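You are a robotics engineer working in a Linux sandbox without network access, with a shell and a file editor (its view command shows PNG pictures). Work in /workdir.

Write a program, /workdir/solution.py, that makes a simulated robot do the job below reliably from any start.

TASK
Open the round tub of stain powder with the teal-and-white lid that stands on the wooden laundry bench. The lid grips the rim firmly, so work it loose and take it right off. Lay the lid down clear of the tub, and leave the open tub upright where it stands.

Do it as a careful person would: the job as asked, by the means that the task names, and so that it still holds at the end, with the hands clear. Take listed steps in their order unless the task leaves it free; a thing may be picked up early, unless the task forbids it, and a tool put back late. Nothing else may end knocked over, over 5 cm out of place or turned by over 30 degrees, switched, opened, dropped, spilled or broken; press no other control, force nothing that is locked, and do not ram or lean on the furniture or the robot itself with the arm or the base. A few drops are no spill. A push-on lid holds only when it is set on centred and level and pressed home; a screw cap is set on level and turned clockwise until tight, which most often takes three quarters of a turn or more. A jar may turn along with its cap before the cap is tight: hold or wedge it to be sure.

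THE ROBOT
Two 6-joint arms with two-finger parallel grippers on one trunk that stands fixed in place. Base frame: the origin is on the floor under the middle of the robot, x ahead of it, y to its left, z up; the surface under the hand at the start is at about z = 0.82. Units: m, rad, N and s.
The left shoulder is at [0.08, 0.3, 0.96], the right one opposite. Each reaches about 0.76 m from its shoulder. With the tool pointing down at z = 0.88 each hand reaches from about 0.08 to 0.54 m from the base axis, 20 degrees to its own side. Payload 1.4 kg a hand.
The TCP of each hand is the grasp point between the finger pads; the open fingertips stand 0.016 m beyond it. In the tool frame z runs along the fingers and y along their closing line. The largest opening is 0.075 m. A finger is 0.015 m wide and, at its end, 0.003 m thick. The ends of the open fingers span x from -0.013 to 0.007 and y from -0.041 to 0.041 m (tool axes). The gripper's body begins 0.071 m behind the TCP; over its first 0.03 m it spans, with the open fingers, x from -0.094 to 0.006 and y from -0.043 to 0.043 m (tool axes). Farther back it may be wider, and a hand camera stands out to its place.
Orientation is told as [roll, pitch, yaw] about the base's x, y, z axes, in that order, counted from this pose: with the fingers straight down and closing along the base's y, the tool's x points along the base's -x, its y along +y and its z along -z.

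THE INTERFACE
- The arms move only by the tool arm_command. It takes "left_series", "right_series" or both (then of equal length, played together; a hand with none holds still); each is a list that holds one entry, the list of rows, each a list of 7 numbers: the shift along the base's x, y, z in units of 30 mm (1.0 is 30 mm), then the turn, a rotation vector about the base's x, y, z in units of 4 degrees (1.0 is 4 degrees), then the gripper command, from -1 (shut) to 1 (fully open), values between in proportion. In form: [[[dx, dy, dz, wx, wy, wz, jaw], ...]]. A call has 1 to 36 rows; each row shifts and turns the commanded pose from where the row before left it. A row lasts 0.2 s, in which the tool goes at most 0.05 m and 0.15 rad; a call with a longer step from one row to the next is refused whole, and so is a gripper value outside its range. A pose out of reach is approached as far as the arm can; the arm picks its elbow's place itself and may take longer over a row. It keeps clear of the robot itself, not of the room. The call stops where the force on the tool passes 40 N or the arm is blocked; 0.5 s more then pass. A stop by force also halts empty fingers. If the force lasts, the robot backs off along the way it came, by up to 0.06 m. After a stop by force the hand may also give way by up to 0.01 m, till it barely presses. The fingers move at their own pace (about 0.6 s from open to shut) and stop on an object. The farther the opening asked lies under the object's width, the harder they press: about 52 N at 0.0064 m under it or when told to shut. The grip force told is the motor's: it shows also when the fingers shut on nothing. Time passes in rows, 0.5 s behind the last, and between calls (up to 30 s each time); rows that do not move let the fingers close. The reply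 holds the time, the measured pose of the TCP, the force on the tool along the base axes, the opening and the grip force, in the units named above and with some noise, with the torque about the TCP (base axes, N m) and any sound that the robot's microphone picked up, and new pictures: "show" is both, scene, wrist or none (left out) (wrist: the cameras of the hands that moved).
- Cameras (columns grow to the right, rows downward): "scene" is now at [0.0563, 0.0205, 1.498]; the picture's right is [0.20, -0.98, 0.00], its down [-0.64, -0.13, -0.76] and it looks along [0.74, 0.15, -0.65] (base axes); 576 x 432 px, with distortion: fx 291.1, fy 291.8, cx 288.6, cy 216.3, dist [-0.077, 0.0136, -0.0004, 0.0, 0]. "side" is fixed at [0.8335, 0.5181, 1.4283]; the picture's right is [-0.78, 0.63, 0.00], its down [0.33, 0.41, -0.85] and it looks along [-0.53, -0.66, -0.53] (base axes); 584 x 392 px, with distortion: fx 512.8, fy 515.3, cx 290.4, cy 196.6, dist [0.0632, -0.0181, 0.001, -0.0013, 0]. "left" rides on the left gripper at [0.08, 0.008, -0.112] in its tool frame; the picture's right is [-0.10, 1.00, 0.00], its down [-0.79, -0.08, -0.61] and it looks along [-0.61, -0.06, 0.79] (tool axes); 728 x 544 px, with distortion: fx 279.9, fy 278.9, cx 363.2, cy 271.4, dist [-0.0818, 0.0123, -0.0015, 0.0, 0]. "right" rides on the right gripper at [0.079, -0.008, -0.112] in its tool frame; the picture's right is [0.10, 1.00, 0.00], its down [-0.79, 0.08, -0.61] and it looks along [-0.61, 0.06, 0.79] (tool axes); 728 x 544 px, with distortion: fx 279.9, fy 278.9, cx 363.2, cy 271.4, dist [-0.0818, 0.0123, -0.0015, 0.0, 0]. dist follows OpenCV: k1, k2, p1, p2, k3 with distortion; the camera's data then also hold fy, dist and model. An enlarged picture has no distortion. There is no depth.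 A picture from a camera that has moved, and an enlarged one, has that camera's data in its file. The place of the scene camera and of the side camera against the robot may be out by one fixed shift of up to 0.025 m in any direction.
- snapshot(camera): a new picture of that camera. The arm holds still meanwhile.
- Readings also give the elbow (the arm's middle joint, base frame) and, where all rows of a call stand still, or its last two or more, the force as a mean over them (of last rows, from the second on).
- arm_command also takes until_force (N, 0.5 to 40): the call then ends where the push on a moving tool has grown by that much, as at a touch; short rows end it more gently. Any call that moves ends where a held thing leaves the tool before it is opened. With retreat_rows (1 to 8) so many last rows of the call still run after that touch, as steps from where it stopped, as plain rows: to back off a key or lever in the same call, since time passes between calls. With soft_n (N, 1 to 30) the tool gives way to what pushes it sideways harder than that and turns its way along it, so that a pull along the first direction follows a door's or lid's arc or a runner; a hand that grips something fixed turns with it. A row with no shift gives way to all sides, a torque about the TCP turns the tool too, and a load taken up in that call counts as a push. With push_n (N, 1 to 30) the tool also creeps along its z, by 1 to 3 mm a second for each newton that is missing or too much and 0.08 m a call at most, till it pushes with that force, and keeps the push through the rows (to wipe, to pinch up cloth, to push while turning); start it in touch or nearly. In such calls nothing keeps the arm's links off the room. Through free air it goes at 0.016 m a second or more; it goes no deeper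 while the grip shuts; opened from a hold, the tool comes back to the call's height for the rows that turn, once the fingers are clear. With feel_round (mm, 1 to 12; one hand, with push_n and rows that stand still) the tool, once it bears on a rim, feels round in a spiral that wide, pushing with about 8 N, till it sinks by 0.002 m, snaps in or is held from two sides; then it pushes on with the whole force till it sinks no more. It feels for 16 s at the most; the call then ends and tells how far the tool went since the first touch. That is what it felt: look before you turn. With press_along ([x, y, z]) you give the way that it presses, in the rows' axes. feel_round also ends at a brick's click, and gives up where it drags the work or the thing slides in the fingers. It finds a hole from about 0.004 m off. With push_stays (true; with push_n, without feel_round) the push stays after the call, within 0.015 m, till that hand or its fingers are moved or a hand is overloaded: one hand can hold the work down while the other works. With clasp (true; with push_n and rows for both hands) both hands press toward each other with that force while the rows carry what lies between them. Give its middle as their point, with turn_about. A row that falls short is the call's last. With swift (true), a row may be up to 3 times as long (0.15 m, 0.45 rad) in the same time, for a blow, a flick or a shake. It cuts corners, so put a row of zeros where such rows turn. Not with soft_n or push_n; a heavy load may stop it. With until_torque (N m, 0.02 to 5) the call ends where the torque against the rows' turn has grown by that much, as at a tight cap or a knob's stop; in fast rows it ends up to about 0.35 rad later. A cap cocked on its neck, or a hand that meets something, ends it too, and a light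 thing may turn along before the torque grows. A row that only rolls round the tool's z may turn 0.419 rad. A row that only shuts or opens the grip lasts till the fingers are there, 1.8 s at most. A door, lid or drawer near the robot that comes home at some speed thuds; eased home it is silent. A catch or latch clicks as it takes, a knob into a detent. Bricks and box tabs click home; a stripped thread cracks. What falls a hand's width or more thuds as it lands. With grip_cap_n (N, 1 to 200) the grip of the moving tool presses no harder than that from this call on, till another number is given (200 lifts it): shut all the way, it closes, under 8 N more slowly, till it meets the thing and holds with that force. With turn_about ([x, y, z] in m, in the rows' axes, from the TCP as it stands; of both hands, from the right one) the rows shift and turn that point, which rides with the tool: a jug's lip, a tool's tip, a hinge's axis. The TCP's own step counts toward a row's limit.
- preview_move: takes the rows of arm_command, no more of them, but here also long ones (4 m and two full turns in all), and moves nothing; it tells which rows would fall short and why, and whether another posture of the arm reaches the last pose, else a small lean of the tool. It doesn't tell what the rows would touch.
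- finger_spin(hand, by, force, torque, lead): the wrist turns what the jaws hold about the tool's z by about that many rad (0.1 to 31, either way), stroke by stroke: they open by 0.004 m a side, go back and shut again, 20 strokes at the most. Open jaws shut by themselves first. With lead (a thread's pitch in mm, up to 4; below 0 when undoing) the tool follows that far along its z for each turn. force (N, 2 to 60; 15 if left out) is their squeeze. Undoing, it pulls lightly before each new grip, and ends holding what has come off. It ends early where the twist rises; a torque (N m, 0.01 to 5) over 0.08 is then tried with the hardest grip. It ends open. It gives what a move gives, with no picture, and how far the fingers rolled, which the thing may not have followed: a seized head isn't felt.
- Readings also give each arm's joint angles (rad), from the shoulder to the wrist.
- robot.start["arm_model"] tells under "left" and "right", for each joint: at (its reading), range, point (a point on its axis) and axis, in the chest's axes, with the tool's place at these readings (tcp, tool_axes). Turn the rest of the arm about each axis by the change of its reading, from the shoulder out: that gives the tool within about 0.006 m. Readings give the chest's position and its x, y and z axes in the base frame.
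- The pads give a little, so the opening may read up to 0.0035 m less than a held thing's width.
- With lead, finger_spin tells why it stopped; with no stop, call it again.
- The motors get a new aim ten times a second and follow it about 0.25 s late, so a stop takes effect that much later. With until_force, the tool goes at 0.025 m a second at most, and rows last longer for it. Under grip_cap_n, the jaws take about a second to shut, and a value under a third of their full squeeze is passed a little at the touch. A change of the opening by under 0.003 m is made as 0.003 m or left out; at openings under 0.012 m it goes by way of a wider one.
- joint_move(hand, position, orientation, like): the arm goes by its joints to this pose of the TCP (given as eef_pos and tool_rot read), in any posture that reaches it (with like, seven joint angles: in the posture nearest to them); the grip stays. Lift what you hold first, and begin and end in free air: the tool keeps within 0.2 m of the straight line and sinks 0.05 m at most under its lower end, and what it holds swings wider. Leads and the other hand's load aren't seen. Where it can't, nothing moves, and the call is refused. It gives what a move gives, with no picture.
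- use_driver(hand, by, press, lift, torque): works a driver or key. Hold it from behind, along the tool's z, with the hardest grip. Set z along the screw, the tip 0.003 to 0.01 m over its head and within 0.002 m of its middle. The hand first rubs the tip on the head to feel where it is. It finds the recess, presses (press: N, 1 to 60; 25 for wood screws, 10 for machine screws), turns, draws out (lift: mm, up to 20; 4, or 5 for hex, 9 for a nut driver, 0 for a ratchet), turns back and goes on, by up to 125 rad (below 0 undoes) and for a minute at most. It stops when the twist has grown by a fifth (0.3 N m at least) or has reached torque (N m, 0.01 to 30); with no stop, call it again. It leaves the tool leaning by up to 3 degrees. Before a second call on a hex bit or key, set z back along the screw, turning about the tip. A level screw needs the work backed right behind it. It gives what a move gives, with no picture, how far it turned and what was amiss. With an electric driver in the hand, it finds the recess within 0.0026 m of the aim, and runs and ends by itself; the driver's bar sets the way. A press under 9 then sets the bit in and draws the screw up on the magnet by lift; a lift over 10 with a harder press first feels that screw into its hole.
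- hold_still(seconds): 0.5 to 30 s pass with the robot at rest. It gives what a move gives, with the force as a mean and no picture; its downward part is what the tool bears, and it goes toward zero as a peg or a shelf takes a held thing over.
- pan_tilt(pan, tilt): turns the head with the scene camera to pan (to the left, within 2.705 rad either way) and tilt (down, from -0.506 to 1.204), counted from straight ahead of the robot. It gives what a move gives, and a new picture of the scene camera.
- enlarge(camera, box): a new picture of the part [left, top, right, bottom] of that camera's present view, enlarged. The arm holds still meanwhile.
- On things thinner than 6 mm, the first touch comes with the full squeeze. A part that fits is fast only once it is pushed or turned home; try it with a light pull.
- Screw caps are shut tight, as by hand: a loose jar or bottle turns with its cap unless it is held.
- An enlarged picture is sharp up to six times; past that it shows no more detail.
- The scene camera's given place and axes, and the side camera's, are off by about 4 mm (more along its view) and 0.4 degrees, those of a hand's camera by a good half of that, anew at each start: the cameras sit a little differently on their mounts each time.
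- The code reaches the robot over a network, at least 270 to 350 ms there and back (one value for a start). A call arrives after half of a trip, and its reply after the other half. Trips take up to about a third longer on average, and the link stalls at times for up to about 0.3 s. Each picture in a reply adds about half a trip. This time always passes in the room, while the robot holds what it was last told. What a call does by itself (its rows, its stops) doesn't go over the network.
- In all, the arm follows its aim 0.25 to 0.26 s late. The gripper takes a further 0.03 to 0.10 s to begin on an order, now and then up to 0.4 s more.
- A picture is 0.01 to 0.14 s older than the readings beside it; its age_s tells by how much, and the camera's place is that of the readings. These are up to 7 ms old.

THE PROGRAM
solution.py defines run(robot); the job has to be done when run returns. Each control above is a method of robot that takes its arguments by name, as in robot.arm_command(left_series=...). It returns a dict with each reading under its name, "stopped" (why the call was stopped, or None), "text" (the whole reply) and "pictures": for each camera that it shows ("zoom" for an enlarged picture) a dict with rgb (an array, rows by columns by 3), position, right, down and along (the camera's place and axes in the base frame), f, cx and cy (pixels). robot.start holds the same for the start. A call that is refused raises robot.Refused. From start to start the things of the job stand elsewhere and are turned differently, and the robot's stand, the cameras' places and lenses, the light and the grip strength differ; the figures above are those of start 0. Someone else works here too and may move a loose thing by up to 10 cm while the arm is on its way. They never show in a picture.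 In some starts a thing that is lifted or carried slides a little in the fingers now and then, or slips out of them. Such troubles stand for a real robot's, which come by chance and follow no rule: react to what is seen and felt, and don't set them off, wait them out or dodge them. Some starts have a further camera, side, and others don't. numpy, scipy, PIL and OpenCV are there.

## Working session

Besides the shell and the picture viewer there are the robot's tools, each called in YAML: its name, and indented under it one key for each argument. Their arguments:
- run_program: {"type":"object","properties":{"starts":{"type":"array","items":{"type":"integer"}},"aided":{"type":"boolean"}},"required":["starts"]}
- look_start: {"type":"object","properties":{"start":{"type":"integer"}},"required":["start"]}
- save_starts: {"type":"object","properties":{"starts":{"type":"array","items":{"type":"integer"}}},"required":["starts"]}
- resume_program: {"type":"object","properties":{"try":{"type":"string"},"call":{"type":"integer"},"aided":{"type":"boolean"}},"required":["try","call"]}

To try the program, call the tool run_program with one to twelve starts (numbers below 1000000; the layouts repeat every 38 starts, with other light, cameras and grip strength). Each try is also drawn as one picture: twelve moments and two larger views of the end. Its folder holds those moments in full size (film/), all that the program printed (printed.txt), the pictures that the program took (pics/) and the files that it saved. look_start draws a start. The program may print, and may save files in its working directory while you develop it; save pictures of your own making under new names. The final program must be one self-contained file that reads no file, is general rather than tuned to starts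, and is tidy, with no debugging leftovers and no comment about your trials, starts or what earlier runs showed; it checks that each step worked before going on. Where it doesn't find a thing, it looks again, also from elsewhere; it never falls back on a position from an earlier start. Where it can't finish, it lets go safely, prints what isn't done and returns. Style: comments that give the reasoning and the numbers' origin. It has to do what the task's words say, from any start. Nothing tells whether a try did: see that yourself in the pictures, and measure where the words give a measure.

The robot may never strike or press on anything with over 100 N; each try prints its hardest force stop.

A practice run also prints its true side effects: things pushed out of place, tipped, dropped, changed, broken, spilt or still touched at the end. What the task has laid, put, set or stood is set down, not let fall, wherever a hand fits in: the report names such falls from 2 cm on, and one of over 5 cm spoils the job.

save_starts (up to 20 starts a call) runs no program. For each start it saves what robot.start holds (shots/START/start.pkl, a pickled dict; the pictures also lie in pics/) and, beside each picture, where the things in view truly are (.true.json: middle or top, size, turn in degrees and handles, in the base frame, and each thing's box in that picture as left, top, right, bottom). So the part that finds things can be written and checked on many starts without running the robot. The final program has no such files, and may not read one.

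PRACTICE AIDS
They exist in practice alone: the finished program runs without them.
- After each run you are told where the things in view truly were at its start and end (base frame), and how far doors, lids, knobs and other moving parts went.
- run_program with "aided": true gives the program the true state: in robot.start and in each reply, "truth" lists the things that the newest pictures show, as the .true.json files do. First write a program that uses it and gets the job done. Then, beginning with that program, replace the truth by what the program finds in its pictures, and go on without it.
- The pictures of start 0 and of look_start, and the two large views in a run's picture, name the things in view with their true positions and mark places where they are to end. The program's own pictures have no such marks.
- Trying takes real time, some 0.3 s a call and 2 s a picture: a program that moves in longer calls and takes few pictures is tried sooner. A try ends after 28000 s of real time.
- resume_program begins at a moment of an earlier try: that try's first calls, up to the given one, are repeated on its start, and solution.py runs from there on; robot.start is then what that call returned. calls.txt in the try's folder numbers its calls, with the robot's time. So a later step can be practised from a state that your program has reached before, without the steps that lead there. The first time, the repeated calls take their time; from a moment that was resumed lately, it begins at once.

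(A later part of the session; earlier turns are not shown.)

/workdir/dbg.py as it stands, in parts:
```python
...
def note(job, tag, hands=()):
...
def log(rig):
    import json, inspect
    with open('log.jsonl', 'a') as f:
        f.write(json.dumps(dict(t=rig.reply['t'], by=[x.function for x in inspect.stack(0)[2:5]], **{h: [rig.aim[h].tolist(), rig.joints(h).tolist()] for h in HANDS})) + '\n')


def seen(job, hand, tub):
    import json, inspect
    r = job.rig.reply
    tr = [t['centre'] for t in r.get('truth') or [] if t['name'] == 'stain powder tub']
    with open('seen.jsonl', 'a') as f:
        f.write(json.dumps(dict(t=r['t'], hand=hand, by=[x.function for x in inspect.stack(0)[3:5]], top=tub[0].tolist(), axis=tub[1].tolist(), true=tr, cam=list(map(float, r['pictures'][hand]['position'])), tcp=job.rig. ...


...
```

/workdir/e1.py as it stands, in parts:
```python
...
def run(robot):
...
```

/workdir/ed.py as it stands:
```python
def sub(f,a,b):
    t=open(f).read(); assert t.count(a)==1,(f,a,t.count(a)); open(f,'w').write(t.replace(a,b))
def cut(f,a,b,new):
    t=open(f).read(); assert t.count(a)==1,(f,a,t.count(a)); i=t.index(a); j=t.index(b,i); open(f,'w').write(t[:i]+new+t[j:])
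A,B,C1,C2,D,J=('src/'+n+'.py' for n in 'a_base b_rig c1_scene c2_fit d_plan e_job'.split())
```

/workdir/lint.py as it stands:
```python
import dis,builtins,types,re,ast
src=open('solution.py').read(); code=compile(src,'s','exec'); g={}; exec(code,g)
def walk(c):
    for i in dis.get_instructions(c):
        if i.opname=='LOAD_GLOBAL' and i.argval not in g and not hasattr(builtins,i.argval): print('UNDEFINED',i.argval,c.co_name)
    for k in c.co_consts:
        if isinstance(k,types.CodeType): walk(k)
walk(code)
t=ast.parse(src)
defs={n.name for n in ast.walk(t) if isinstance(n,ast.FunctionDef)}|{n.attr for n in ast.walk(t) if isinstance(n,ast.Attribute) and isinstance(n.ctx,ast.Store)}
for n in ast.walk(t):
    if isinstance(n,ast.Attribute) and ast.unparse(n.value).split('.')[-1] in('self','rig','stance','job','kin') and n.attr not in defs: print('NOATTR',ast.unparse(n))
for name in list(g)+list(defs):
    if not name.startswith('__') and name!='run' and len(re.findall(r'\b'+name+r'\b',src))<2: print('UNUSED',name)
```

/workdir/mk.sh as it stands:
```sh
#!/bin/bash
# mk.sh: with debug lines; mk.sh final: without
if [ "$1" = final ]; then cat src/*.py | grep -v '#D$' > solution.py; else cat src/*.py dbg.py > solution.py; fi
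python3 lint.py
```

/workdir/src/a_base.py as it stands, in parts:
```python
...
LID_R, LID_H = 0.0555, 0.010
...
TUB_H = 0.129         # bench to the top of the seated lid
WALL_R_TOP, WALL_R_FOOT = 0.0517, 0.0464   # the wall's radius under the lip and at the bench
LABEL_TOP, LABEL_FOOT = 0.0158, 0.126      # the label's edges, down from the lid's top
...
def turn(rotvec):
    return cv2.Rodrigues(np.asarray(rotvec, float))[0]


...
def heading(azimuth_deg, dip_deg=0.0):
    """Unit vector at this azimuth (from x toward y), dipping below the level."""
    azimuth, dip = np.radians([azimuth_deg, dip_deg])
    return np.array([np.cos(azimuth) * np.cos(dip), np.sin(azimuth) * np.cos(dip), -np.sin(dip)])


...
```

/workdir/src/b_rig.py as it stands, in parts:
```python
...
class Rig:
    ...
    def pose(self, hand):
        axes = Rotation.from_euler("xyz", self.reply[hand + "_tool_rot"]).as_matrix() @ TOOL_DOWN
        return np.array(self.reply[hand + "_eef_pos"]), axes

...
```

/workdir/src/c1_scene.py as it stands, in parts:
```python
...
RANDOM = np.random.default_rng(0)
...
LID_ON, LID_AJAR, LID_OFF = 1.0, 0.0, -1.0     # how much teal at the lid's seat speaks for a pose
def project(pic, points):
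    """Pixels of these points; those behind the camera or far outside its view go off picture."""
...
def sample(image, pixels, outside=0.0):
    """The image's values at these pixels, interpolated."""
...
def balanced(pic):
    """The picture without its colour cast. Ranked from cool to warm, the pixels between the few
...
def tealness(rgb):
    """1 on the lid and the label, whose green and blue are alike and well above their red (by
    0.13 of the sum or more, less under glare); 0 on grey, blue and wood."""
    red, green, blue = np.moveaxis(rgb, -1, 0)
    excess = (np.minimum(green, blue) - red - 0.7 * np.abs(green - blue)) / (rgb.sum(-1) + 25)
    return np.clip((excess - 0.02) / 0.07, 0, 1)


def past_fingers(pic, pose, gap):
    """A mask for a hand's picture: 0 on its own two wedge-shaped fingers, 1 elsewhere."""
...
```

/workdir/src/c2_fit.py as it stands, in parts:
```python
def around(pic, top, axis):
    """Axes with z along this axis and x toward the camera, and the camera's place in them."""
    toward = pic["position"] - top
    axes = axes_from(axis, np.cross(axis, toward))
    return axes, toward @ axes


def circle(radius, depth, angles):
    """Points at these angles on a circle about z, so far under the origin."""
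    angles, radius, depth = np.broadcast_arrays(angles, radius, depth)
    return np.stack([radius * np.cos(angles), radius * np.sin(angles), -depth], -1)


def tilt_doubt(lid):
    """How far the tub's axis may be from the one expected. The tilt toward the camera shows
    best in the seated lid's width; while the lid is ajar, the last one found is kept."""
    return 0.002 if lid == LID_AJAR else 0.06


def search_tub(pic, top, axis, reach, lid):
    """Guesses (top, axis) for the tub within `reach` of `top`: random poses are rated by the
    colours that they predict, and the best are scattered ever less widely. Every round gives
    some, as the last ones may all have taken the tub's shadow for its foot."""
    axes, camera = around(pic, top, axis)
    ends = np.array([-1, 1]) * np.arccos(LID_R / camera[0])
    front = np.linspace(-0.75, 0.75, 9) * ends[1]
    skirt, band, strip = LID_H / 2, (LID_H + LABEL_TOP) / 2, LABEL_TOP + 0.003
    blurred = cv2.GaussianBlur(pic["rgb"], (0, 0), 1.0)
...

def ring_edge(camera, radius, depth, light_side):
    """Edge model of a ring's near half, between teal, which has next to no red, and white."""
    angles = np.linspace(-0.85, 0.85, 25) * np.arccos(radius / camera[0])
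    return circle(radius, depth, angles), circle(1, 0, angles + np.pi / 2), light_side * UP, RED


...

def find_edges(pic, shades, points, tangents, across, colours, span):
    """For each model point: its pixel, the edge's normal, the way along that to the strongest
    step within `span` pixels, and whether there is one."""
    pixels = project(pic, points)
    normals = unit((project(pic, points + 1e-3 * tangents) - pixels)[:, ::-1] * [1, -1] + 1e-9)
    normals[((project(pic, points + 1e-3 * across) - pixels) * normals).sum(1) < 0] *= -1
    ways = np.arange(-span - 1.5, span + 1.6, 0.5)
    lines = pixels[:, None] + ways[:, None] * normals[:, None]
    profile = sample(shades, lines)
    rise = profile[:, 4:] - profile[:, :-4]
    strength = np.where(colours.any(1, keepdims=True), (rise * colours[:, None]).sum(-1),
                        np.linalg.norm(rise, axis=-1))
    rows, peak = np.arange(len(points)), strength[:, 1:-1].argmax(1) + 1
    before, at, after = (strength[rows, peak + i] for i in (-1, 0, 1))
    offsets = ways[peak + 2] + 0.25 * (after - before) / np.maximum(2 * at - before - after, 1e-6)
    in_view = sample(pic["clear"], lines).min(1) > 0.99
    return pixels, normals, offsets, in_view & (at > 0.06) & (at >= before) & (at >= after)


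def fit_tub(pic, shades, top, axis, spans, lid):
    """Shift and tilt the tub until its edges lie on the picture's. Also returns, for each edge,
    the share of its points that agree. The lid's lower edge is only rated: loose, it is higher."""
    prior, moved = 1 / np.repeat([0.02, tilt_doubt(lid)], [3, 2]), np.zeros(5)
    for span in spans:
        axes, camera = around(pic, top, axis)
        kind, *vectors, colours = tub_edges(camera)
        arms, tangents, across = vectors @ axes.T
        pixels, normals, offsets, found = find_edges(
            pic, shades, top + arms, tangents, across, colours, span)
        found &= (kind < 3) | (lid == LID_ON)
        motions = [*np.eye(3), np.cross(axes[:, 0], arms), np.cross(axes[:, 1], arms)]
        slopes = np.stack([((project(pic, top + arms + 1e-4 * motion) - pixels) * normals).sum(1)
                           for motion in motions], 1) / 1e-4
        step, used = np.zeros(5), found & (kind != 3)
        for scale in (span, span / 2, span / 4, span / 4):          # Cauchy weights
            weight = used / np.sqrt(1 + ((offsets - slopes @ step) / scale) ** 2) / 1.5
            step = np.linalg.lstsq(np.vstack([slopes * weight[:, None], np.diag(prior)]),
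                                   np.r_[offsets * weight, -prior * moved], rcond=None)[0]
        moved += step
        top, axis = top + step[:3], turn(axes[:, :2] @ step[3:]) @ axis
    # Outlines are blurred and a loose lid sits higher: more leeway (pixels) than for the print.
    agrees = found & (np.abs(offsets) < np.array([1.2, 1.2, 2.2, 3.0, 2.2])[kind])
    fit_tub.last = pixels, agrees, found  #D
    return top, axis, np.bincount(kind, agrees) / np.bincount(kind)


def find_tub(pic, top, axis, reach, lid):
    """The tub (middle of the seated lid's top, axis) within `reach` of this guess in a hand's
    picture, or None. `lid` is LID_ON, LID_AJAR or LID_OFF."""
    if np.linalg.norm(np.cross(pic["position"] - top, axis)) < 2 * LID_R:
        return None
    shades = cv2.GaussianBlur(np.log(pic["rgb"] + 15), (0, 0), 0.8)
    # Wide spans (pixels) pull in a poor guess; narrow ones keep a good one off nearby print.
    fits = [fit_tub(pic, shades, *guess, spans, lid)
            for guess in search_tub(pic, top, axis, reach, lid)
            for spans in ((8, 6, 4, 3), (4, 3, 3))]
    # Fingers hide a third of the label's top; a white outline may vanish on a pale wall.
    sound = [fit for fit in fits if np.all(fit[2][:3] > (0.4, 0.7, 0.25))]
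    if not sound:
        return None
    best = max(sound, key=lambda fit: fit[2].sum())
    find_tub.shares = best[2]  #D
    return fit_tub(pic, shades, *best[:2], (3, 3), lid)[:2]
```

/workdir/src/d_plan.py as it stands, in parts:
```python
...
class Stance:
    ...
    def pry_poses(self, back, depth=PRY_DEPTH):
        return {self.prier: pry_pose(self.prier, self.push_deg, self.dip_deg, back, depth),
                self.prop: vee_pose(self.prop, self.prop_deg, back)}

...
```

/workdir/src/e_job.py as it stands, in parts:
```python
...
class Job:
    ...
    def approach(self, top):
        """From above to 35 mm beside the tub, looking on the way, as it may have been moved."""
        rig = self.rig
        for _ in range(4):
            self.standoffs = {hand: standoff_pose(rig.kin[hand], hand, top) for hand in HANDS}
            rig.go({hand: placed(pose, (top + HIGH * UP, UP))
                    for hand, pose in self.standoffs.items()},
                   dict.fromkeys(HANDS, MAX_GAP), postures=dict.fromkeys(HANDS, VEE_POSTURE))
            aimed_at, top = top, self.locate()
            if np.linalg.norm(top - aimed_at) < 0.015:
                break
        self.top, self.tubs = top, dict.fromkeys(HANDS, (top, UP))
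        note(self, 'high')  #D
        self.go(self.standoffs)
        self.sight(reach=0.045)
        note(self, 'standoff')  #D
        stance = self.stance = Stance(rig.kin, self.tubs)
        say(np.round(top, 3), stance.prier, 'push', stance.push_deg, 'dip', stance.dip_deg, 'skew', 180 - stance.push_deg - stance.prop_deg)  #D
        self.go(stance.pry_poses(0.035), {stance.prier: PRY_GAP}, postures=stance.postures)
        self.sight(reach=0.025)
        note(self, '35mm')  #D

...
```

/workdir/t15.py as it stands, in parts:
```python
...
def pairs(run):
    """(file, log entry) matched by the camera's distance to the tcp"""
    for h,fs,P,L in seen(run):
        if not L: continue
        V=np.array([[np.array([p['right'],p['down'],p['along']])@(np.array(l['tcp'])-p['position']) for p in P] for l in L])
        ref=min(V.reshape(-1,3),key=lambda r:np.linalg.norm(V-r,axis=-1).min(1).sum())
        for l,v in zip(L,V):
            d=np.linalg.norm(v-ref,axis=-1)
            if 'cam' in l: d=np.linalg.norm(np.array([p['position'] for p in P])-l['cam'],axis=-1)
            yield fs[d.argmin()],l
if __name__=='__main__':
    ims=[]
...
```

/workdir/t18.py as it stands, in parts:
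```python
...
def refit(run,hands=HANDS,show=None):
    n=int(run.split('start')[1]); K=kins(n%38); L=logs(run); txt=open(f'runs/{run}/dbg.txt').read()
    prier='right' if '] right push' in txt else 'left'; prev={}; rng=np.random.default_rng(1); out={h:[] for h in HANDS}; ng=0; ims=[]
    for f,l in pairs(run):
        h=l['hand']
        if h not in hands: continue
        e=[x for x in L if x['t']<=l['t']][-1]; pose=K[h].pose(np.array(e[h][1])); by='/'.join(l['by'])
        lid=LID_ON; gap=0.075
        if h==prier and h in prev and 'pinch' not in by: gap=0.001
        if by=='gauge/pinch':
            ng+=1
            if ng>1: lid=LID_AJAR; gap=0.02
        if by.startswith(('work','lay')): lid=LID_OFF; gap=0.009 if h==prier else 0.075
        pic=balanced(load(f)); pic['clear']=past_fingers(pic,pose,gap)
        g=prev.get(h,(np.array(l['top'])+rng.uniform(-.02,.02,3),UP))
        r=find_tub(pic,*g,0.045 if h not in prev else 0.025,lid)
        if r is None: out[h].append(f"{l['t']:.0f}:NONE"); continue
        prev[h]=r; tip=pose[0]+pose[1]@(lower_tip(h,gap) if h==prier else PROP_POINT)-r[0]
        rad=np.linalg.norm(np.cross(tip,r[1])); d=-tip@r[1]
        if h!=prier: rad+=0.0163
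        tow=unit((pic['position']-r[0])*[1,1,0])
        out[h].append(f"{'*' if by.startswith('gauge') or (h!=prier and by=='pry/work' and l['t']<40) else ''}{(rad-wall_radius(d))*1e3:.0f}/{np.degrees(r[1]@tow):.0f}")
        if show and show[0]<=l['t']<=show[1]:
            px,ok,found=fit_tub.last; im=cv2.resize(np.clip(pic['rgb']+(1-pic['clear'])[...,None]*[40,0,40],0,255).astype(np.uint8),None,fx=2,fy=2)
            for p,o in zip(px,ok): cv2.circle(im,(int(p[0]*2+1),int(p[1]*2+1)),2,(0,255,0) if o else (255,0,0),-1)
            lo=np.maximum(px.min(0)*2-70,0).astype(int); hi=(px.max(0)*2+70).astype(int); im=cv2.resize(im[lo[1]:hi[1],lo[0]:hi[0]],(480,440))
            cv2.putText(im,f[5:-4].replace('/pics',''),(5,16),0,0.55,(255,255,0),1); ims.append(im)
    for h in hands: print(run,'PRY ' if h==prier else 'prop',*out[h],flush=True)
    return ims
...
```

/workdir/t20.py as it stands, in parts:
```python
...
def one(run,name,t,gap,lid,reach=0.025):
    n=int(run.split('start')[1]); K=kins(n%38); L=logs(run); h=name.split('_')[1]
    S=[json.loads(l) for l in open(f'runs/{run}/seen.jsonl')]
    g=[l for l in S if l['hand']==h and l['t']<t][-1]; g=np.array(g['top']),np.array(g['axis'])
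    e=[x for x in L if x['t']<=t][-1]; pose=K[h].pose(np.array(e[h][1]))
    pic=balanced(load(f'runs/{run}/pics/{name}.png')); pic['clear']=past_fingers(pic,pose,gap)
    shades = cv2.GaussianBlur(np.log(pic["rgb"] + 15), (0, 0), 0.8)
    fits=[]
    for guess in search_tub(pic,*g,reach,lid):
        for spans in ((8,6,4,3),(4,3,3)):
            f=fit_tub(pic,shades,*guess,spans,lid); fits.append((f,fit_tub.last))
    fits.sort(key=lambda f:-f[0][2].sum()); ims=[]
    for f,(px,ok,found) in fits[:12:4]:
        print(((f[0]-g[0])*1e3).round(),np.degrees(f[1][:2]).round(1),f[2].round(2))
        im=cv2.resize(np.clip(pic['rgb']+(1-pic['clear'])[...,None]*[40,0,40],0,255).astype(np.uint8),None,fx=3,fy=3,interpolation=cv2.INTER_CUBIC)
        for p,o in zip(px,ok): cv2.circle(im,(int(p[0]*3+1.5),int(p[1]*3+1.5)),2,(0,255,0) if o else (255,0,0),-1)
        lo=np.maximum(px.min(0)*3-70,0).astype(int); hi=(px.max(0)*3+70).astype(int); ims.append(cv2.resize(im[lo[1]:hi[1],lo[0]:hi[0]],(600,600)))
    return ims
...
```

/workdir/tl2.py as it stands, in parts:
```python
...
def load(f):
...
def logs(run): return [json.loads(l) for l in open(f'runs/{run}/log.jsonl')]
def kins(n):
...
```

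View /workdir/my/v.png

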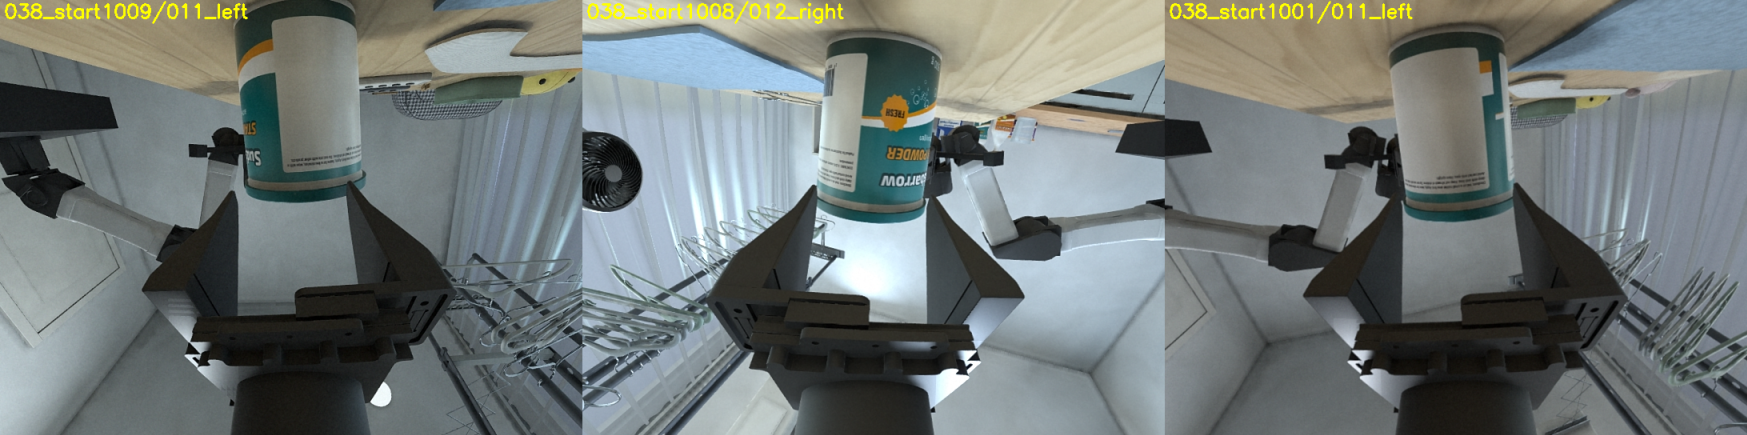

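```bash
cd /workdir && cat > e2.py <<'E'
from ed import *
sub(C2,'''    step within `span` pixels, and whether there is one."""''','''    step within `span` pixels, whether the point is in view, and whether there is such a step."""''')
sub(C2,'''    return pixels, normals, offsets, in_view & (at > 0.06) & (at >= before) & (at >= after)''',
'''    found = in_view & (at > 0.06) & (at >= before) & (at >= after)
    return pixels, normals, offsets, in_view, found''')
sub(C2,'''        pixels, normals, offsets, found = find_edges(''','''        pixels, normals, offsets, in_view, found = find_edges(''')
sub(C2,'''    return top, axis, np.bincount(kind, agrees) / np.bincount(kind)''',
'''    counted = np.maximum(np.bincount(kind, in_view), np.bincount(kind) / 3)
    return top, axis, np.bincount(kind, agrees) / counted''')
E
python3 e2.py; ./mk.sh; cat > t21.py <<'E'
# shares of the best fit for right and wrong guesses
from t15 import *
import pickle
def best(pic,g,reach,lid):
    if np.linalg.norm(np.cross(pic["position"] - g[0], g[1])) < 2 * LID_R: return None
    shades = cv2.GaussianBlur(np.log(pic["rgb"] + 15), (0, 0), 0.8)
    try: return [fit_tub(pic, shades, *guess, spans, lid) for guess in search_tub(pic, *g, reach, lid) for spans in ((8, 6, 4, 3), (4, 3, 3))]
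    except Exception as e: print('ERR',repr(e)); return None
def go(run):
    n=int(run.split('start')[1]); K=kins(n%38); L=logs(run); txt=open(f'runs/{run}/dbg.txt').read()
    prier='right' if '] right push' in txt else 'left'; prev=set(); rng=np.random.default_rng(n); ng=0; out=[]
    for f,l in pairs(run):
        h=l['hand']; e=[x for x in L if x['t']<=l['t']][-1]; pose=K[h].pose(np.array(e[h][1])); by='/'.join(l['by'])
        lid=LID_ON; gap=0.075
        if h==prier and h in prev and 'pinch' not in by: gap=0.001
        if by=='gauge/pinch':
            ng+=1; lid=LID_AJAR
            if ng>1: gap=0.02
        if by.startswith(('work','lay')): lid=LID_OFF; gap=0.009 if h==prier else 0.075
        prev.add(h); pic=balanced(load(f)); pic['clear']=past_fingers(pic,pose,gap); top,ax=np.array(l['top']),np.array(l['axis'])
        for off in (0,rng.uniform(0.06,0.1)):
            F=best(pic,(top+off*heading(rng.uniform(0,360)),ax),0.025,lid)
            if F: out.append((f,by,lid,off,[(np.linalg.norm(x[0]-top),x[2]) for x in F]))
    return out
if __name__=='__main__':
    from multiprocessing import Pool
    R=Pool(2).map(go,[r[5:] for r in sorted(glob.glob('runs/038*')) if '1009' not in r],1)
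    pickle.dump(sum(R,[]),open('my/shares.pkl','wb'))
E
time python3 t21.py 2>&1 | sort | uniq -c | head; cat > t22.py <<'E'
import pickle,numpy as np
R=pickle.load(open('my/shares.pkl','rb')); T=[];W=[]
for f,by,lid,off,F in R:
    d,s=max(F,key=lambda x:x[1].sum())
    if off==0: T.append((s[:3].sum(),f[14:],by,round(d*1e3),s.round(2)))
    else:
        bad=[x for x in F if x[0]>0.02]
        if bad:
            d,s=max(bad,key=lambda x:x[1][:3].sum()); W.append((s[:3].sum(),f[14:],by,round(d*1e3),s.round(2), round(max(F,key=lambda x:x[1].sum())[0]*1e3)))
print(len(T),len(W))
for t in sorted(T,key=lambda t:t[0])[:8]: print('%.2f'%t[0],*t[1:])
print(np.percentile([t[4] for t in T],[0,2,10],axis=0).round(2))
for t in sorted(W,key=lambda t:-t[0])[:10]: print('%.2f'%t[0],*t[1:])
E
python3 t22.py
```

```text
UNUSED shares
227 224
2.33 1005/pics/007_left.png approach/work 0 [1.   1.   0.33 1.   1.  ]
2.44 1005/pics/046_left.png seat/pinch 0 [1.   0.96 0.48 1.   1.  ]
2.44 1005/pics/011_left.png approach/work 1 [0.94 1.   0.5  1.   1.  ]
2.45 1005/pics/043_left.png pinch/work 0 [0.8  0.92 0.73 0.6  1.  ]
2.47 1004/pics/014_left.png seat/pry 0 [0.94 1.   0.53 1.   1.  ]
2.47 1005/pics/014_left.png seat/pry 1 [0.94 1.   0.53 1.   0.94]
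2.49 1005/pics/018_left.png seat/pry 0 [0.94 1.   0.55 1.   1.  ]
2.50 1005/pics/048_left.png seat/pinch 0 [1.  1.  0.5 1.  1. ]
[[0.8  0.84 0.33 0.   0.  ]
 [0.89 0.92 0.53 0.   0.  ]
 [0.94 0.96 0.72 0.   0.  ]]
2.47 1010/pics/093_left.png lay/work 24 [0.72 0.92 0.83 0.   0.  ] 24
2.36 1001/pics/025_right.png gauge/pry 88 [0.92 0.92 0.52 0.08 0.36] 65
2.32 1010/pics/007_left.png approach/work 25 [0.76 1.   0.56 0.83 1.  ] 25
2.27 1001/pics/037_left.png pry/work 21 [0.73 1.   0.55 0.45 1.  ] 21
2.27 1006/pics/038_right.png pry/work 101 [0.88 0.92 0.47 0.16 0.22] 61
2.26 1010/pics/012_right.png approach/work 99 [0.92 0.84 0.5  0.08 0.5 ] 55
2.26 1010/pics/038_right.png pry/work 100 [0.92 0.84 0.5  0.08 0.33] 58
2.26 1004/pics/011_left.png approach/work 116 [0.81 0.96 0.48 0.   0.  ] 64
2.23 1005/pics/011_left.png approach/work 98 [1.   0.64 0.59 0.08 0.  ] 60
2.22 1010/pics/025_right.png gauge/pry 85 [0.91 0.92 0.39 0.08 0.48] 85
real	1m50.257s
user	3m13.328s
sys	0m12.046s
```

```bash
cd /workdir && cat > e3.py <<'E'
from ed import *
cut(C2,'def search_tub(','def ring_edge(','''def with_layers(pic):
    """The picture with what is read from it: `teal`, the label's `dark` foot, and `shades`, in
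    which an edge is as strong in shadow as in light."""
    blurred = cv2.GaussianBlur(pic["rgb"], (0, 0), 1.0)
    # The label's foot mirrors the bench and is dull green; shadow on wood is as dark, but red.
    red, green = blurred[..., 0], blurred[..., 1]
    dark = np.clip((90 - red) / 40, 0, 1) * np.clip((green / (red + 5) - 0.72) / 0.15, 0, 1)
    return {**pic, "teal": tealness(blurred), "dark": dark,
            "shades": cv2.GaussianBlur(np.log(pic["rgb"] + 15), (0, 0), 0.8)}


def colour_score(pic, top, axis, lid, changes=np.zeros((1, 5))):
    """How well the colours bear out this tub after each change (shift and tilt)."""
    axes, camera = around(pic, top, axis)
    ends = np.array([-1, 1]) * np.arccos(LID_R / camera[0])
    front = np.linspace(-0.75, 0.75, 9) * ends[1]
    skirt, band, strip = LID_H / 2, (LID_H + LABEL_TOP) / 2, LABEL_TOP + 0.003
    clues = [("teal", circle(LID_R, skirt, front), lid),
             ("teal", circle(WALL_R_TOP, strip, front), 1.0),
             ("teal", circle(WALL_R_TOP, band, front), -1.0),
             ("teal", circle(LID_R + 0.003, skirt, ends), -1.0),
             ("teal", circle(WALL_R_TOP + 0.003, strip, ends), -1.0),
             ("dark", circle(WALL_R_FOOT, LABEL_FOOT - 0.004, front), 0.7),
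             ("dark", circle(WALL_R_FOOT + 0.004, TUB_H + 0.004, front), -0.7)]
    shift, tilt = changes[:, None, :3], changes[:, None, 3:] @ np.eye(3)[:2]
    return sum(weight * sample(pic[layer], project(
        pic, top + (points + shift + np.cross(tilt, points)) @ axes.T)).mean(1)
        for layer, points, weight in clues)


def search_tub(pic, top, axis, reach, lid):
    """Guesses (top, axis) for the tub within `reach` of `top`: random poses are rated by their
    colours, and the best are scattered ever less widely. Every round gives some, as the last
    ones may all have taken the tub's shadow for its foot."""
    axes = around(pic, top, axis)[0]
    spread = np.array([reach, reach, 0.03, 2 * tilt_doubt(lid), 2 * tilt_doubt(lid)])
    changes, guesses = RANDOM.uniform(-1, 1, (20000, 5)) * spread, [np.zeros(5)]
    for share in (0.2, 0.14, 0.1, 0.07, 0.05, 0.03, 0):
        best = changes[np.argsort(-colour_score(pic, top, axis, lid, changes))[:150]]
        changes = np.tile(best, (20, 1)) + RANDOM.normal(size=(3000, 5)) * spread * share
        changes[:150] = best
        guesses.extend(best[RANDOM.integers(0, 40, 3)])
    return [(top + axes @ guess[:3], turn(axes[:, :2] @ guess[3:]) @ axis) for guess in guesses]


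''')
sub(C2,'def find_edges(pic, shades, points,','def find_edges(pic, points,')
sub(C2,'sample(shades, lines)','sample(pic["shades"], lines)')
sub(C2,'def fit_tub(pic, shades, top,','def fit_tub(pic, top,')
sub(C2,'pic, shades, top + arms,','pic, top + arms,')
sub(C2,'''    shades = cv2.GaussianBlur(np.log(pic["rgb"] + 15), (0, 0), 0.8)
''','''    pic = with_layers(pic)
''')
sub(C2,'fit_tub(pic, shades, *guess','fit_tub(pic, *guess')
sub(C2,'fit_tub(pic, shades, *best','fit_tub(pic, *best')
t=open('t21.py').read()
t=t.replace('''    shades = cv2.GaussianBlur(np.log(pic["rgb"] + 15), (0, 0), 0.8)\n''','').replace('pic, shades,','pic,').replace("pic=balanced(load(f))","pic=with_layers(balanced(load(f)))")
t=t.replace("F=best(pic,(top+off*heading(rng.uniform(0,360)),ax),0.025,lid)","g=top+off*heading(rng.uniform(0,360)); F=best(pic,(g,ax),0.025,lid)")
t=t.replace("(np.linalg.norm(x[0]-top),x[2])","(np.linalg.norm(x[0]-top),x[2],colour_score(pic,*x[:2],lid)[0],x[0]-g,np.degrees(np.arccos(min(1,x[1]@ax))),np.degrees(np.arccos(x[1][2])))").replace('rng.uniform(0.06,0.1)','rng.uniform(0.04,0.1)')
open('t21.py','w').write(t)
E
python3 e3.py; ./mk.sh; python3 t21.py 2>&1 | sort | uniq -c | head; cat > t22.py <<'E'
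import pickle,numpy as np
R=pickle.load(open('my/shares.pkl','rb'))
def row(x): return '%.2f'%x[1][:3].sum(),'d',round(x[0]*1e3),x[1].round(2),'col %.2f'%x[2],(x[3]*1e3).round(),'tilt %.0f %.0f'%x[4:]
for LID in (1,0,-1):
    T=[];W=[]; sc=lambda x:x[1][:3].sum()+x[2]
    for f,by,lid,off,F in R:
        if lid!=LID: continue
        if off==0: T.append(max(F,key=lambda x:x[1].sum()))
        else:
            bad=[x for x in F if x[0]>0.02]
            if bad: W.append(max(bad,key=sc))
    print('LID',LID,len(T),len(W),'true colour',np.percentile([t[2] for t in T],[0,5,50]).round(2),'tilt max',max(t[5] for t in T))
    for t in sorted(T,key=sc)[:4]: print('  T',*row(t))
    for t in sorted(W,key=lambda t:-sc(t))[:8]: print('  W',*row(t))
E
python3 t22.py
```

```text
UNUSED shares
LID 1 169 169 true colour [1.64 2.06 2.35] tilt max 6.8999267495526695
  T 2.84 d 0 [0.94 1.   0.9  1.   0.  ] col 1.64 [-0. -0.  0.] tilt 0 3
  T 2.51 d 1 [0.93 0.96 0.62 1.   1.  ] col 2.15 [ 0. -1. -0.] tilt 0 5
  T 2.66 d 0 [0.93 1.   0.72 1.   1.  ] col 2.04 [ 0. -0. -0.] tilt 0 5
  T 2.73 d 0 [0.94 1.   0.79 1.   0.  ] col 2.02 [0. 0. 0.] tilt 0 6
  W 1.96 d 57 [0.76 0.64 0.56 0.28 0.86] col 2.09 [34. 16. -6.] tilt 3 5
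  W 1.88 d 52 [0.79 0.56 0.53 0.11 1.  ] col 1.91 [ -1.  -7. -17.] tilt 1 2
  W 1.88 d 40 [0.95 0.32 0.61 0.86 1.  ] col 1.87 [-28. -20.   5.] tilt 2 4
  W 2.05 d 47 [0.76 0.6  0.69 0.26 0.  ] col 1.71 [ -4.   1. -23.] tilt 1 2
  W 1.83 d 35 [0.84 0.16 0.83 0.84 0.39] col 1.86 [ 20. -48.   8.] tilt 3 3
  W 1.62 d 25 [0.68 0.8  0.14 0.48 0.  ] col 2.06 [24. -7. 13.] tilt 6 6
  W 1.36 d 23 [0.61 0.12 0.62 0.78 0.28] col 2.30 [ 12. -37.  -3.] tilt 6 7
  W 2.01 d 53 [0.7  0.68 0.64 0.21 0.  ] col 1.61 [ -2.  -9. -19.] tilt 3 2
LID 0 36 35 true colour [1.05 1.27 1.45] tilt max 4.978633057847038
  T 2.93 d 0 [1.   0.96 0.97 0.   0.  ] col 1.05 [-0. -0.  0.] tilt 0 1
  T 2.66 d 0 [1.   1.   0.66 0.   0.  ] col 1.45 [ 0. -0. -0.] tilt 0 0
  T 3.00 d 0 [1. 1. 1. 0. 0.] col 1.15 [-0. -0.  0.] tilt 0 2
  T 2.80 d 0 [1.   0.92 0.88 0.   0.  ] col 1.37 [ 0. -0. -0.] tilt 0 1
  W 1.67 d 42 [0.44 0.52 0.71 0.   0.  ] col 1.38 [32. 22. 22.] tilt 0 2
  W 1.84 d 86 [0.48 0.64 0.72 0.   0.  ] col 1.05 [  9.  39. -30.] tilt 0 2
  W 1.83 d 87 [0.48 0.68 0.67 0.   0.  ] col 0.89 [ 10.  24. -27.] tilt 0 3
  W 1.40 d 30 [0.36 0.52 0.52 0.   0.  ] col 1.22 [36.  1. 23.] tilt 0 1
  W 1.36 d 71 [0.52 0.4  0.44 0.   0.  ] col 1.24 [ 9.  4. 28.] tilt 0 2
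  W 1.46 d 73 [0.52 0.48 0.46 0.   0.  ] col 0.93 [ 31.  18. -28.] tilt 0 1
  W 1.33 d 92 [0.48 0.42 0.43 0.   0.  ] col 1.05 [ 41. -11.  17.] tilt 0 2
  W 1.20 d 31 [0.4  0.56 0.24 0.   0.  ] col 1.16 [ 17. -39.  24.] tilt 0 4
LID -1 22 21 true colour [1.23 1.24 1.41] tilt max 6.645264801770019
  T 2.65 d 1 [1.   0.84 0.81 0.   0.  ] col 1.30 [ 0. -1. -0.] tilt 0 1
  T 2.73 d 0 [1.   0.92 0.81 0.   0.  ] col 1.25 [ 0. -0. -0.] tilt 0 3
  T 2.75 d 0 [1.   0.92 0.83 0.   0.  ] col 1.29 [-0.  0.  0.] tilt 0 1
  T 2.82 d 0 [1.   0.96 0.86 0.   0.  ] col 1.24 [ 0. -0. -0.] tilt 0 3
  W 1.77 d 22 [0.8  0.28 0.69 0.   0.  ] col 1.24 [ -2.  56. -14.] tilt 4 4
  W 1.58 d 54 [0.4  0.6  0.58 0.   0.  ] col 1.27 [-22. -27. -25.] tilt 5 8
  W 1.66 d 28 [0.6  0.64 0.42 0.   0.  ] col 1.12 [24. 16. 18.] tilt 6 5
  W 1.88 d 22 [0.16 1.   0.72 0.   0.  ] col 0.88 [-53. -16. -14.] tilt 5 6
  W 1.57 d 34 [0.85 0.   0.72 0.   0.  ] col 0.67 [12. 25. -9.] tilt 3 5
  W 1.18 d 20 [0.76 0.2  0.22 0.   0.  ] col 1.04 [-23. -46.  12.] tilt 5 4
  W 1.74 d 51 [0.68 0.12 0.94 0.   0.  ] col 0.45 [ 29. -50.  15.] tilt 2 4
  W 1.34 d 61 [0.76 0.08 0.5  0.   0.  ] col 0.82 [-20. -39.   8.] tilt 2 8
```

```bash
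cd /workdir && cat > t22.py <<'E'
import pickle,numpy as np
R=pickle.load(open('my/shares.pkl','rb'))
def row(x): return 'd',round(x[0]*1e3),x[1].round(2),'col %.2f'%x[2],(x[3]*1e3).round(),'tilt %.0f %.0f'%x[4:]
rules={'old':lambda x,l:np.all(x[1][:3]>(.4,.7,.25)),
'sum':lambda x,l:x[1][:3].sum()>2.15 and x[2]>0.7+0.5*(l==1),
'rings':lambda x,l:np.all(x[1][:3]>(.7,.7,.2)) and x[2]>0.7+0.5*(l==1),
'rings.7':lambda x,l:np.all(x[1][:3]>(.7,.7,.2)) and x[2]>0.7,
'w':lambda x,l:x[1][:3]@[1,1,.5]>1.85 and x[2]>0.7}
for k,r in rules.items():
    miss=0;W=[];ok=0
    for f,by,lid,off,F in R:
        S=[x for x in F if r(x,lid)]
        if not S: miss+=off==0; continue
        b=max(S,key=lambda x:x[1].sum()+x[2])
        if b[0]>0.01: W.append((off,lid,b))
        elif off: ok+=1
    print(k,'missed',miss,'wrong',len(W),'recovered',ok)
    if k!='old':
        for o,l,b in W[:6]: print('   ',round(o*1e3),l,*row(b))
E
python3 t22.py
```

```text
old missed 0 wrong 9 recovered 95
sum missed 0 wrong 0 recovered 96
rings missed 0 wrong 2 recovered 95
    77 1.0 d 14 [0.76 0.72 0.39 0.76 0.  ] col 1.50 [-20. -61.  -2.] tilt 6 4
    65 1.0 d 24 [0.75 0.76 0.53 0.16 0.  ] col 1.36 [ 8. 42.  7.] tilt 3 6
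rings.7 missed 0 wrong 3 recovered 95
    77 1.0 d 14 [0.76 0.72 0.39 0.76 0.  ] col 1.50 [-20. -61.  -2.] tilt 6 4
    65 1.0 d 24 [0.75 0.76 0.53 0.16 0.  ] col 1.36 [ 8. 42.  7.] tilt 3 6
    78 1.0 d 80 [0.86 0.84 0.43 0.   0.  ] col 0.89 [-15. -31.  25.] tilt 10 11
w missed 0 wrong 1 recovered 94
    78 1.0 d 80 [0.86 0.84 0.43 0.   0.  ] col 0.89 [-15. -31.  25.] tilt 10 11
```

```bash
cd /workdir && python3 - <<'E'
t=open('t22.py').read()
i=t.index("rules={"); j=t.index("for k,r")
t=t[:i]+"rules={'c':lambda x,l:x[1][:3].sum()+x[2]/2>2.75+min(0.4,20*np.linalg.norm(x[3]))}\n"+t[j:]
exec(t)
E
cat > e4.py <<'E'
from ed import *
t=open(C2).read(); i=t.index('    # Wide spans (pixels)')
open(C2,'w').write(t[:i]+'''    fits = []
    for guess in search_tub(pic, top, axis, reach, lid):
        # Wide spans (pixels) pull in a poor guess; narrow ones keep a good one off nearby print.
        for spans in ((8, 6, 4, 3), (4, 3, 3)):
            *tub, shares = fit_tub(pic, *guess, spans, lid)
            # The tub scores 3.3 or more, a chance fit 3.1 or less. Less will do for a fit that
            # is within 2 cm of where the tub is expected.
            score = shares[:3].sum() + colour_score(pic, *tub, lid) / 2
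            if score > 2.75 + 0.4 * min(1.0, np.linalg.norm(tub[0] - top) / 0.02):
                fits.append((score + shares[3:].sum() / 2, tub))
                find_tub.score = max(score, find_tub.score) if len(fits) > 1 else score  #D
    if not fits:
        return None
    return fit_tub(pic, *max(fits, key=lambda fit: fit[0])[1], (3, 3), lid)[:2]
''')
sub(C2,'''    pic = with_layers(pic)
    fits = []
''','''    pic, fits = with_layers(pic), []
''')
sub(J,'From above to 35 mm beside','From above to 5 cm beside')
sub(J,'stance.pry_poses(0.035)','stance.pry_poses(0.05)')
sub(J,"note(self, '35mm')","note(self, '50mm')")
sub('dbg.py',"true=tr,","true=tr, score=float(find_tub.score),")
E
python3 e4.py; ./mk.sh; sed -i "s/if ng>1: lid=LID_AJAR; gap=0.02/lid=LID_AJAR; gap=0.02 if ng>1 else 0.075/" t18.py; python3 t18.py 032_start44 033_start58 038_start100[0-8] 038_start101
```

```text
c missed 0 wrong 0 recovered 95
033_start58 PRY  78/-1 33/0 17/-0 14/-0 *2/-1 23/-1 35/-3 13/-1 14/-1 *3/-2 *-0/-2 *-6/-2 -9/-2
033_start58 prop 89/1 35/2 16/2 13/2 *0/2 24/2 88/2
032_start44 prop 104/-4 28/-1 16/-1 14/-1 *0/-1 25/-1 92/-3
032_start44 PRY  85/-3 45/-0 14/-1 14/-1 *5/-1 21/-0 30/-4 11/-4 9/-5 *8/-4 *6/-5 *1/-5 *-17/-5 82:NONE
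038_start1000 PRY  83/1 27/1 17/1 15/1 *4/1 22/1 35/0 18/0 16/-0 *8/-0 *7/-1 *-12/-0 -16/0
038_start1000 prop 98/1 36/1 13/1 13/1 *6/2 30/1 93/1
038_start1001 prop 94/0 31/2 14/1 13/1 *1/2 25/1 98/1
038_start1001 PRY  70/0 33/-0 18/0 17/0 *3/-0 21/0 33/-1 16/-1 16/-1 *4/-1 *3/-1 *-12/-1 -17/-1
038_start1002 PRY  84/3 22/3 18/3 15/3 *-0/3 22/3 42/-0 18/1 19/1 *5/1 *5/1 *2/1 *-13/1 -19/2
038_start1002 prop 98/1 35/1 15/2 15/2 *1/2 23/1 90/2
038_start1003 prop 85/-1 30/-0 16/-0 15/-0 *3/0 28/-0 94/-0
038_start1003 PRY  92/1 33/1 17/2 15/3 *1/3 20/3 33/0 18/0 17/0 *3/1 *2/1 *-12/1 -15/0
038_start1004 PRY  106/0 31/3 16/3 15/3 *-1/3 *-1/2 *-1/-0 20/3 31/3 22/1 14/1 *4/1 *2/1 *-15/1 -18/1
038_start1004 prop 81/1 38/1 15/1 14/1 *3/2 27/1 88/1
038_start1005 PRY  102/0 34/0 15/0 14/1 *2/0 *2/1 *3/-1 22/0 37/-2 14/-1 15/-1 *5/-1 *4/-1 *3/-1 *-14/-1 -19/-0
038_start1005 prop 84/3 35/2 19/2 15/2 *6/3 28/2 91/3
038_start1006 prop 93/-0 37/0 15/0 14/0 *3/0 28/0 91/-0
038_start1006 PRY  76/4 30/4 17/4 16/3 *0/4 21/4 36/2 18/2 15/2 *3/2 *1/2 *-14/2 -20/3
038_start1007 PRY  91/2 28/2 18/2 16/2 *1/2 22/2 38/-0 14/0 15/1 *4/1 *2/1 *0/1 *-14/0 -19/1
038_start1007 prop 79/-1 37/-0 13/-0 12/0 *-2/1 24/0 89/-0
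038_start1008 PRY  96/-1 29/-0 17/-1 15/-0 *2/-1 21/-1 33/-2 16/-2 14/-2 *5/-3 *2/-3 *-15/-3 -20/-2
038_start1008 prop 81/2 34/2 15/2 13/2 *2/2 26/2 90/2
038_start1010 prop 83/1 23/2 18/2 14/2 *1/2 26/2 99/1
038_start1010 PRY  82/-3 25/-0 19/-0 16/-0 *-1/-1 21/-1 32/-0 16/-1 16/-1 *1/-1 *-1/-1 *-18/-1 -21/-0
038_start1011 prop 96/-2 37/-1 15/-2 16/-2 *-0/-2 25/-2 93/-3
038_start1011 PRY  69/-2 29/-2 19/-2 16/-2 *1/-2 24/-2 33/-2 19/-2 15/-2 *3/-2 *1/-2 *-13/-3 -18/-2
```

```bash
cd /workdir && sed -i -e 's/pic=balanced(load(f.runs\/{run}\/pics\/{name}.png.))/pic=with_layers(balanced(load(f"runs\/{run}\/pics\/{name}.png")))/' -e 's/pic,shades,/pic,/' -e 's/f\[2\].round(2))/f[2].round(2),colour_score(pic,*f[:2],lid).round(2))/' t20.py && ls runs/032_start44/pics | grep 'right.png' | tail -4; python3 t20.py 032_start44 067_right 82.6 0.009 -1; python3 -c "
import json
print([(l['t']) for l in map(json.loads,open('runs/032_start44/seen.jsonl'))][-4:])"
```

```text
057_right.png
060_right.png
066_right.png
070_right.png
[70.6, 73.5, 81.6, 115.9]Traceback (most recent call last):
  File "/workdir/t20.py", line 22, in <module>
    a=sys.argv; mont(one(a[1],a[2],float(a[3]),float(a[4]),float(a[5]))[:2],2,'my/v.png',1)
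                     ~~~^^^^^^^^^^^^^^^^^^^^^^^^^^^^^^^^^^^^^^^^^^^^^^^
  File "/workdir/t20.py", line 8, in one
    pic=with_layers(balanced(load(f"runs/{run}/pics/{name}.png"))); pic['clear']=past_fingers(pic,pose,gap)
                             ~~~~^^^^^^^^^^^^^^^^^^^^^^^^^^^^^^^
  File "/workdir/tl2.py", line 6, in load
    d=json.load(open(f[:-4]+'.json')); d={k:(np.array(v) if isinstance(v,list) else v) for k,v in d.items()}
                ~~~~^^^^^^^^^^^^^^^^
FileNotFoundError: [Errno 2] No such file or directory: 'runs/032_start44/pics/067_right.json'
```

View /workdir/my/v.png

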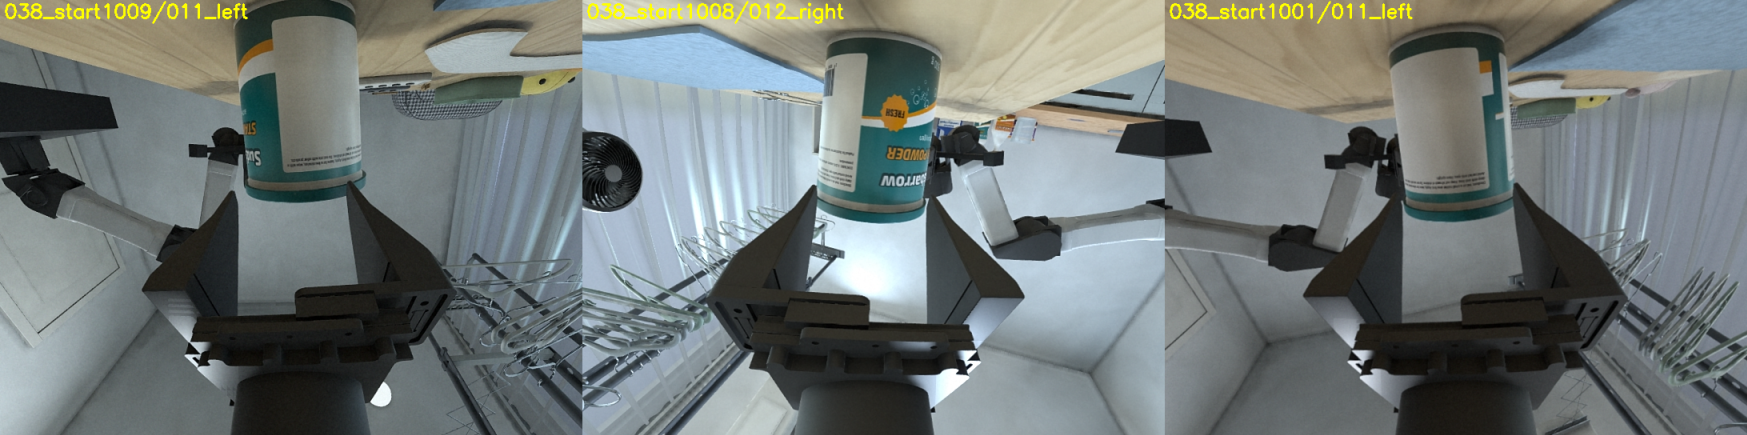

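```bash
cd /workdir && python3 t20.py 032_start44 066_right 81.6 0.009 -1
```

```text
[-3. -2. -2.] [6.4 3.7] [0.72 0.88 0.75 0.   0.  ] [1.1]
[-3. -2. -2.] [6.4 3.7] [0.68 0.88 0.75 0.   0.  ] [1.1]
[-3. -3. -1.] [6.2 3.7] [0.68 0.88 0.72 0.   0.  ] [1.11]
```

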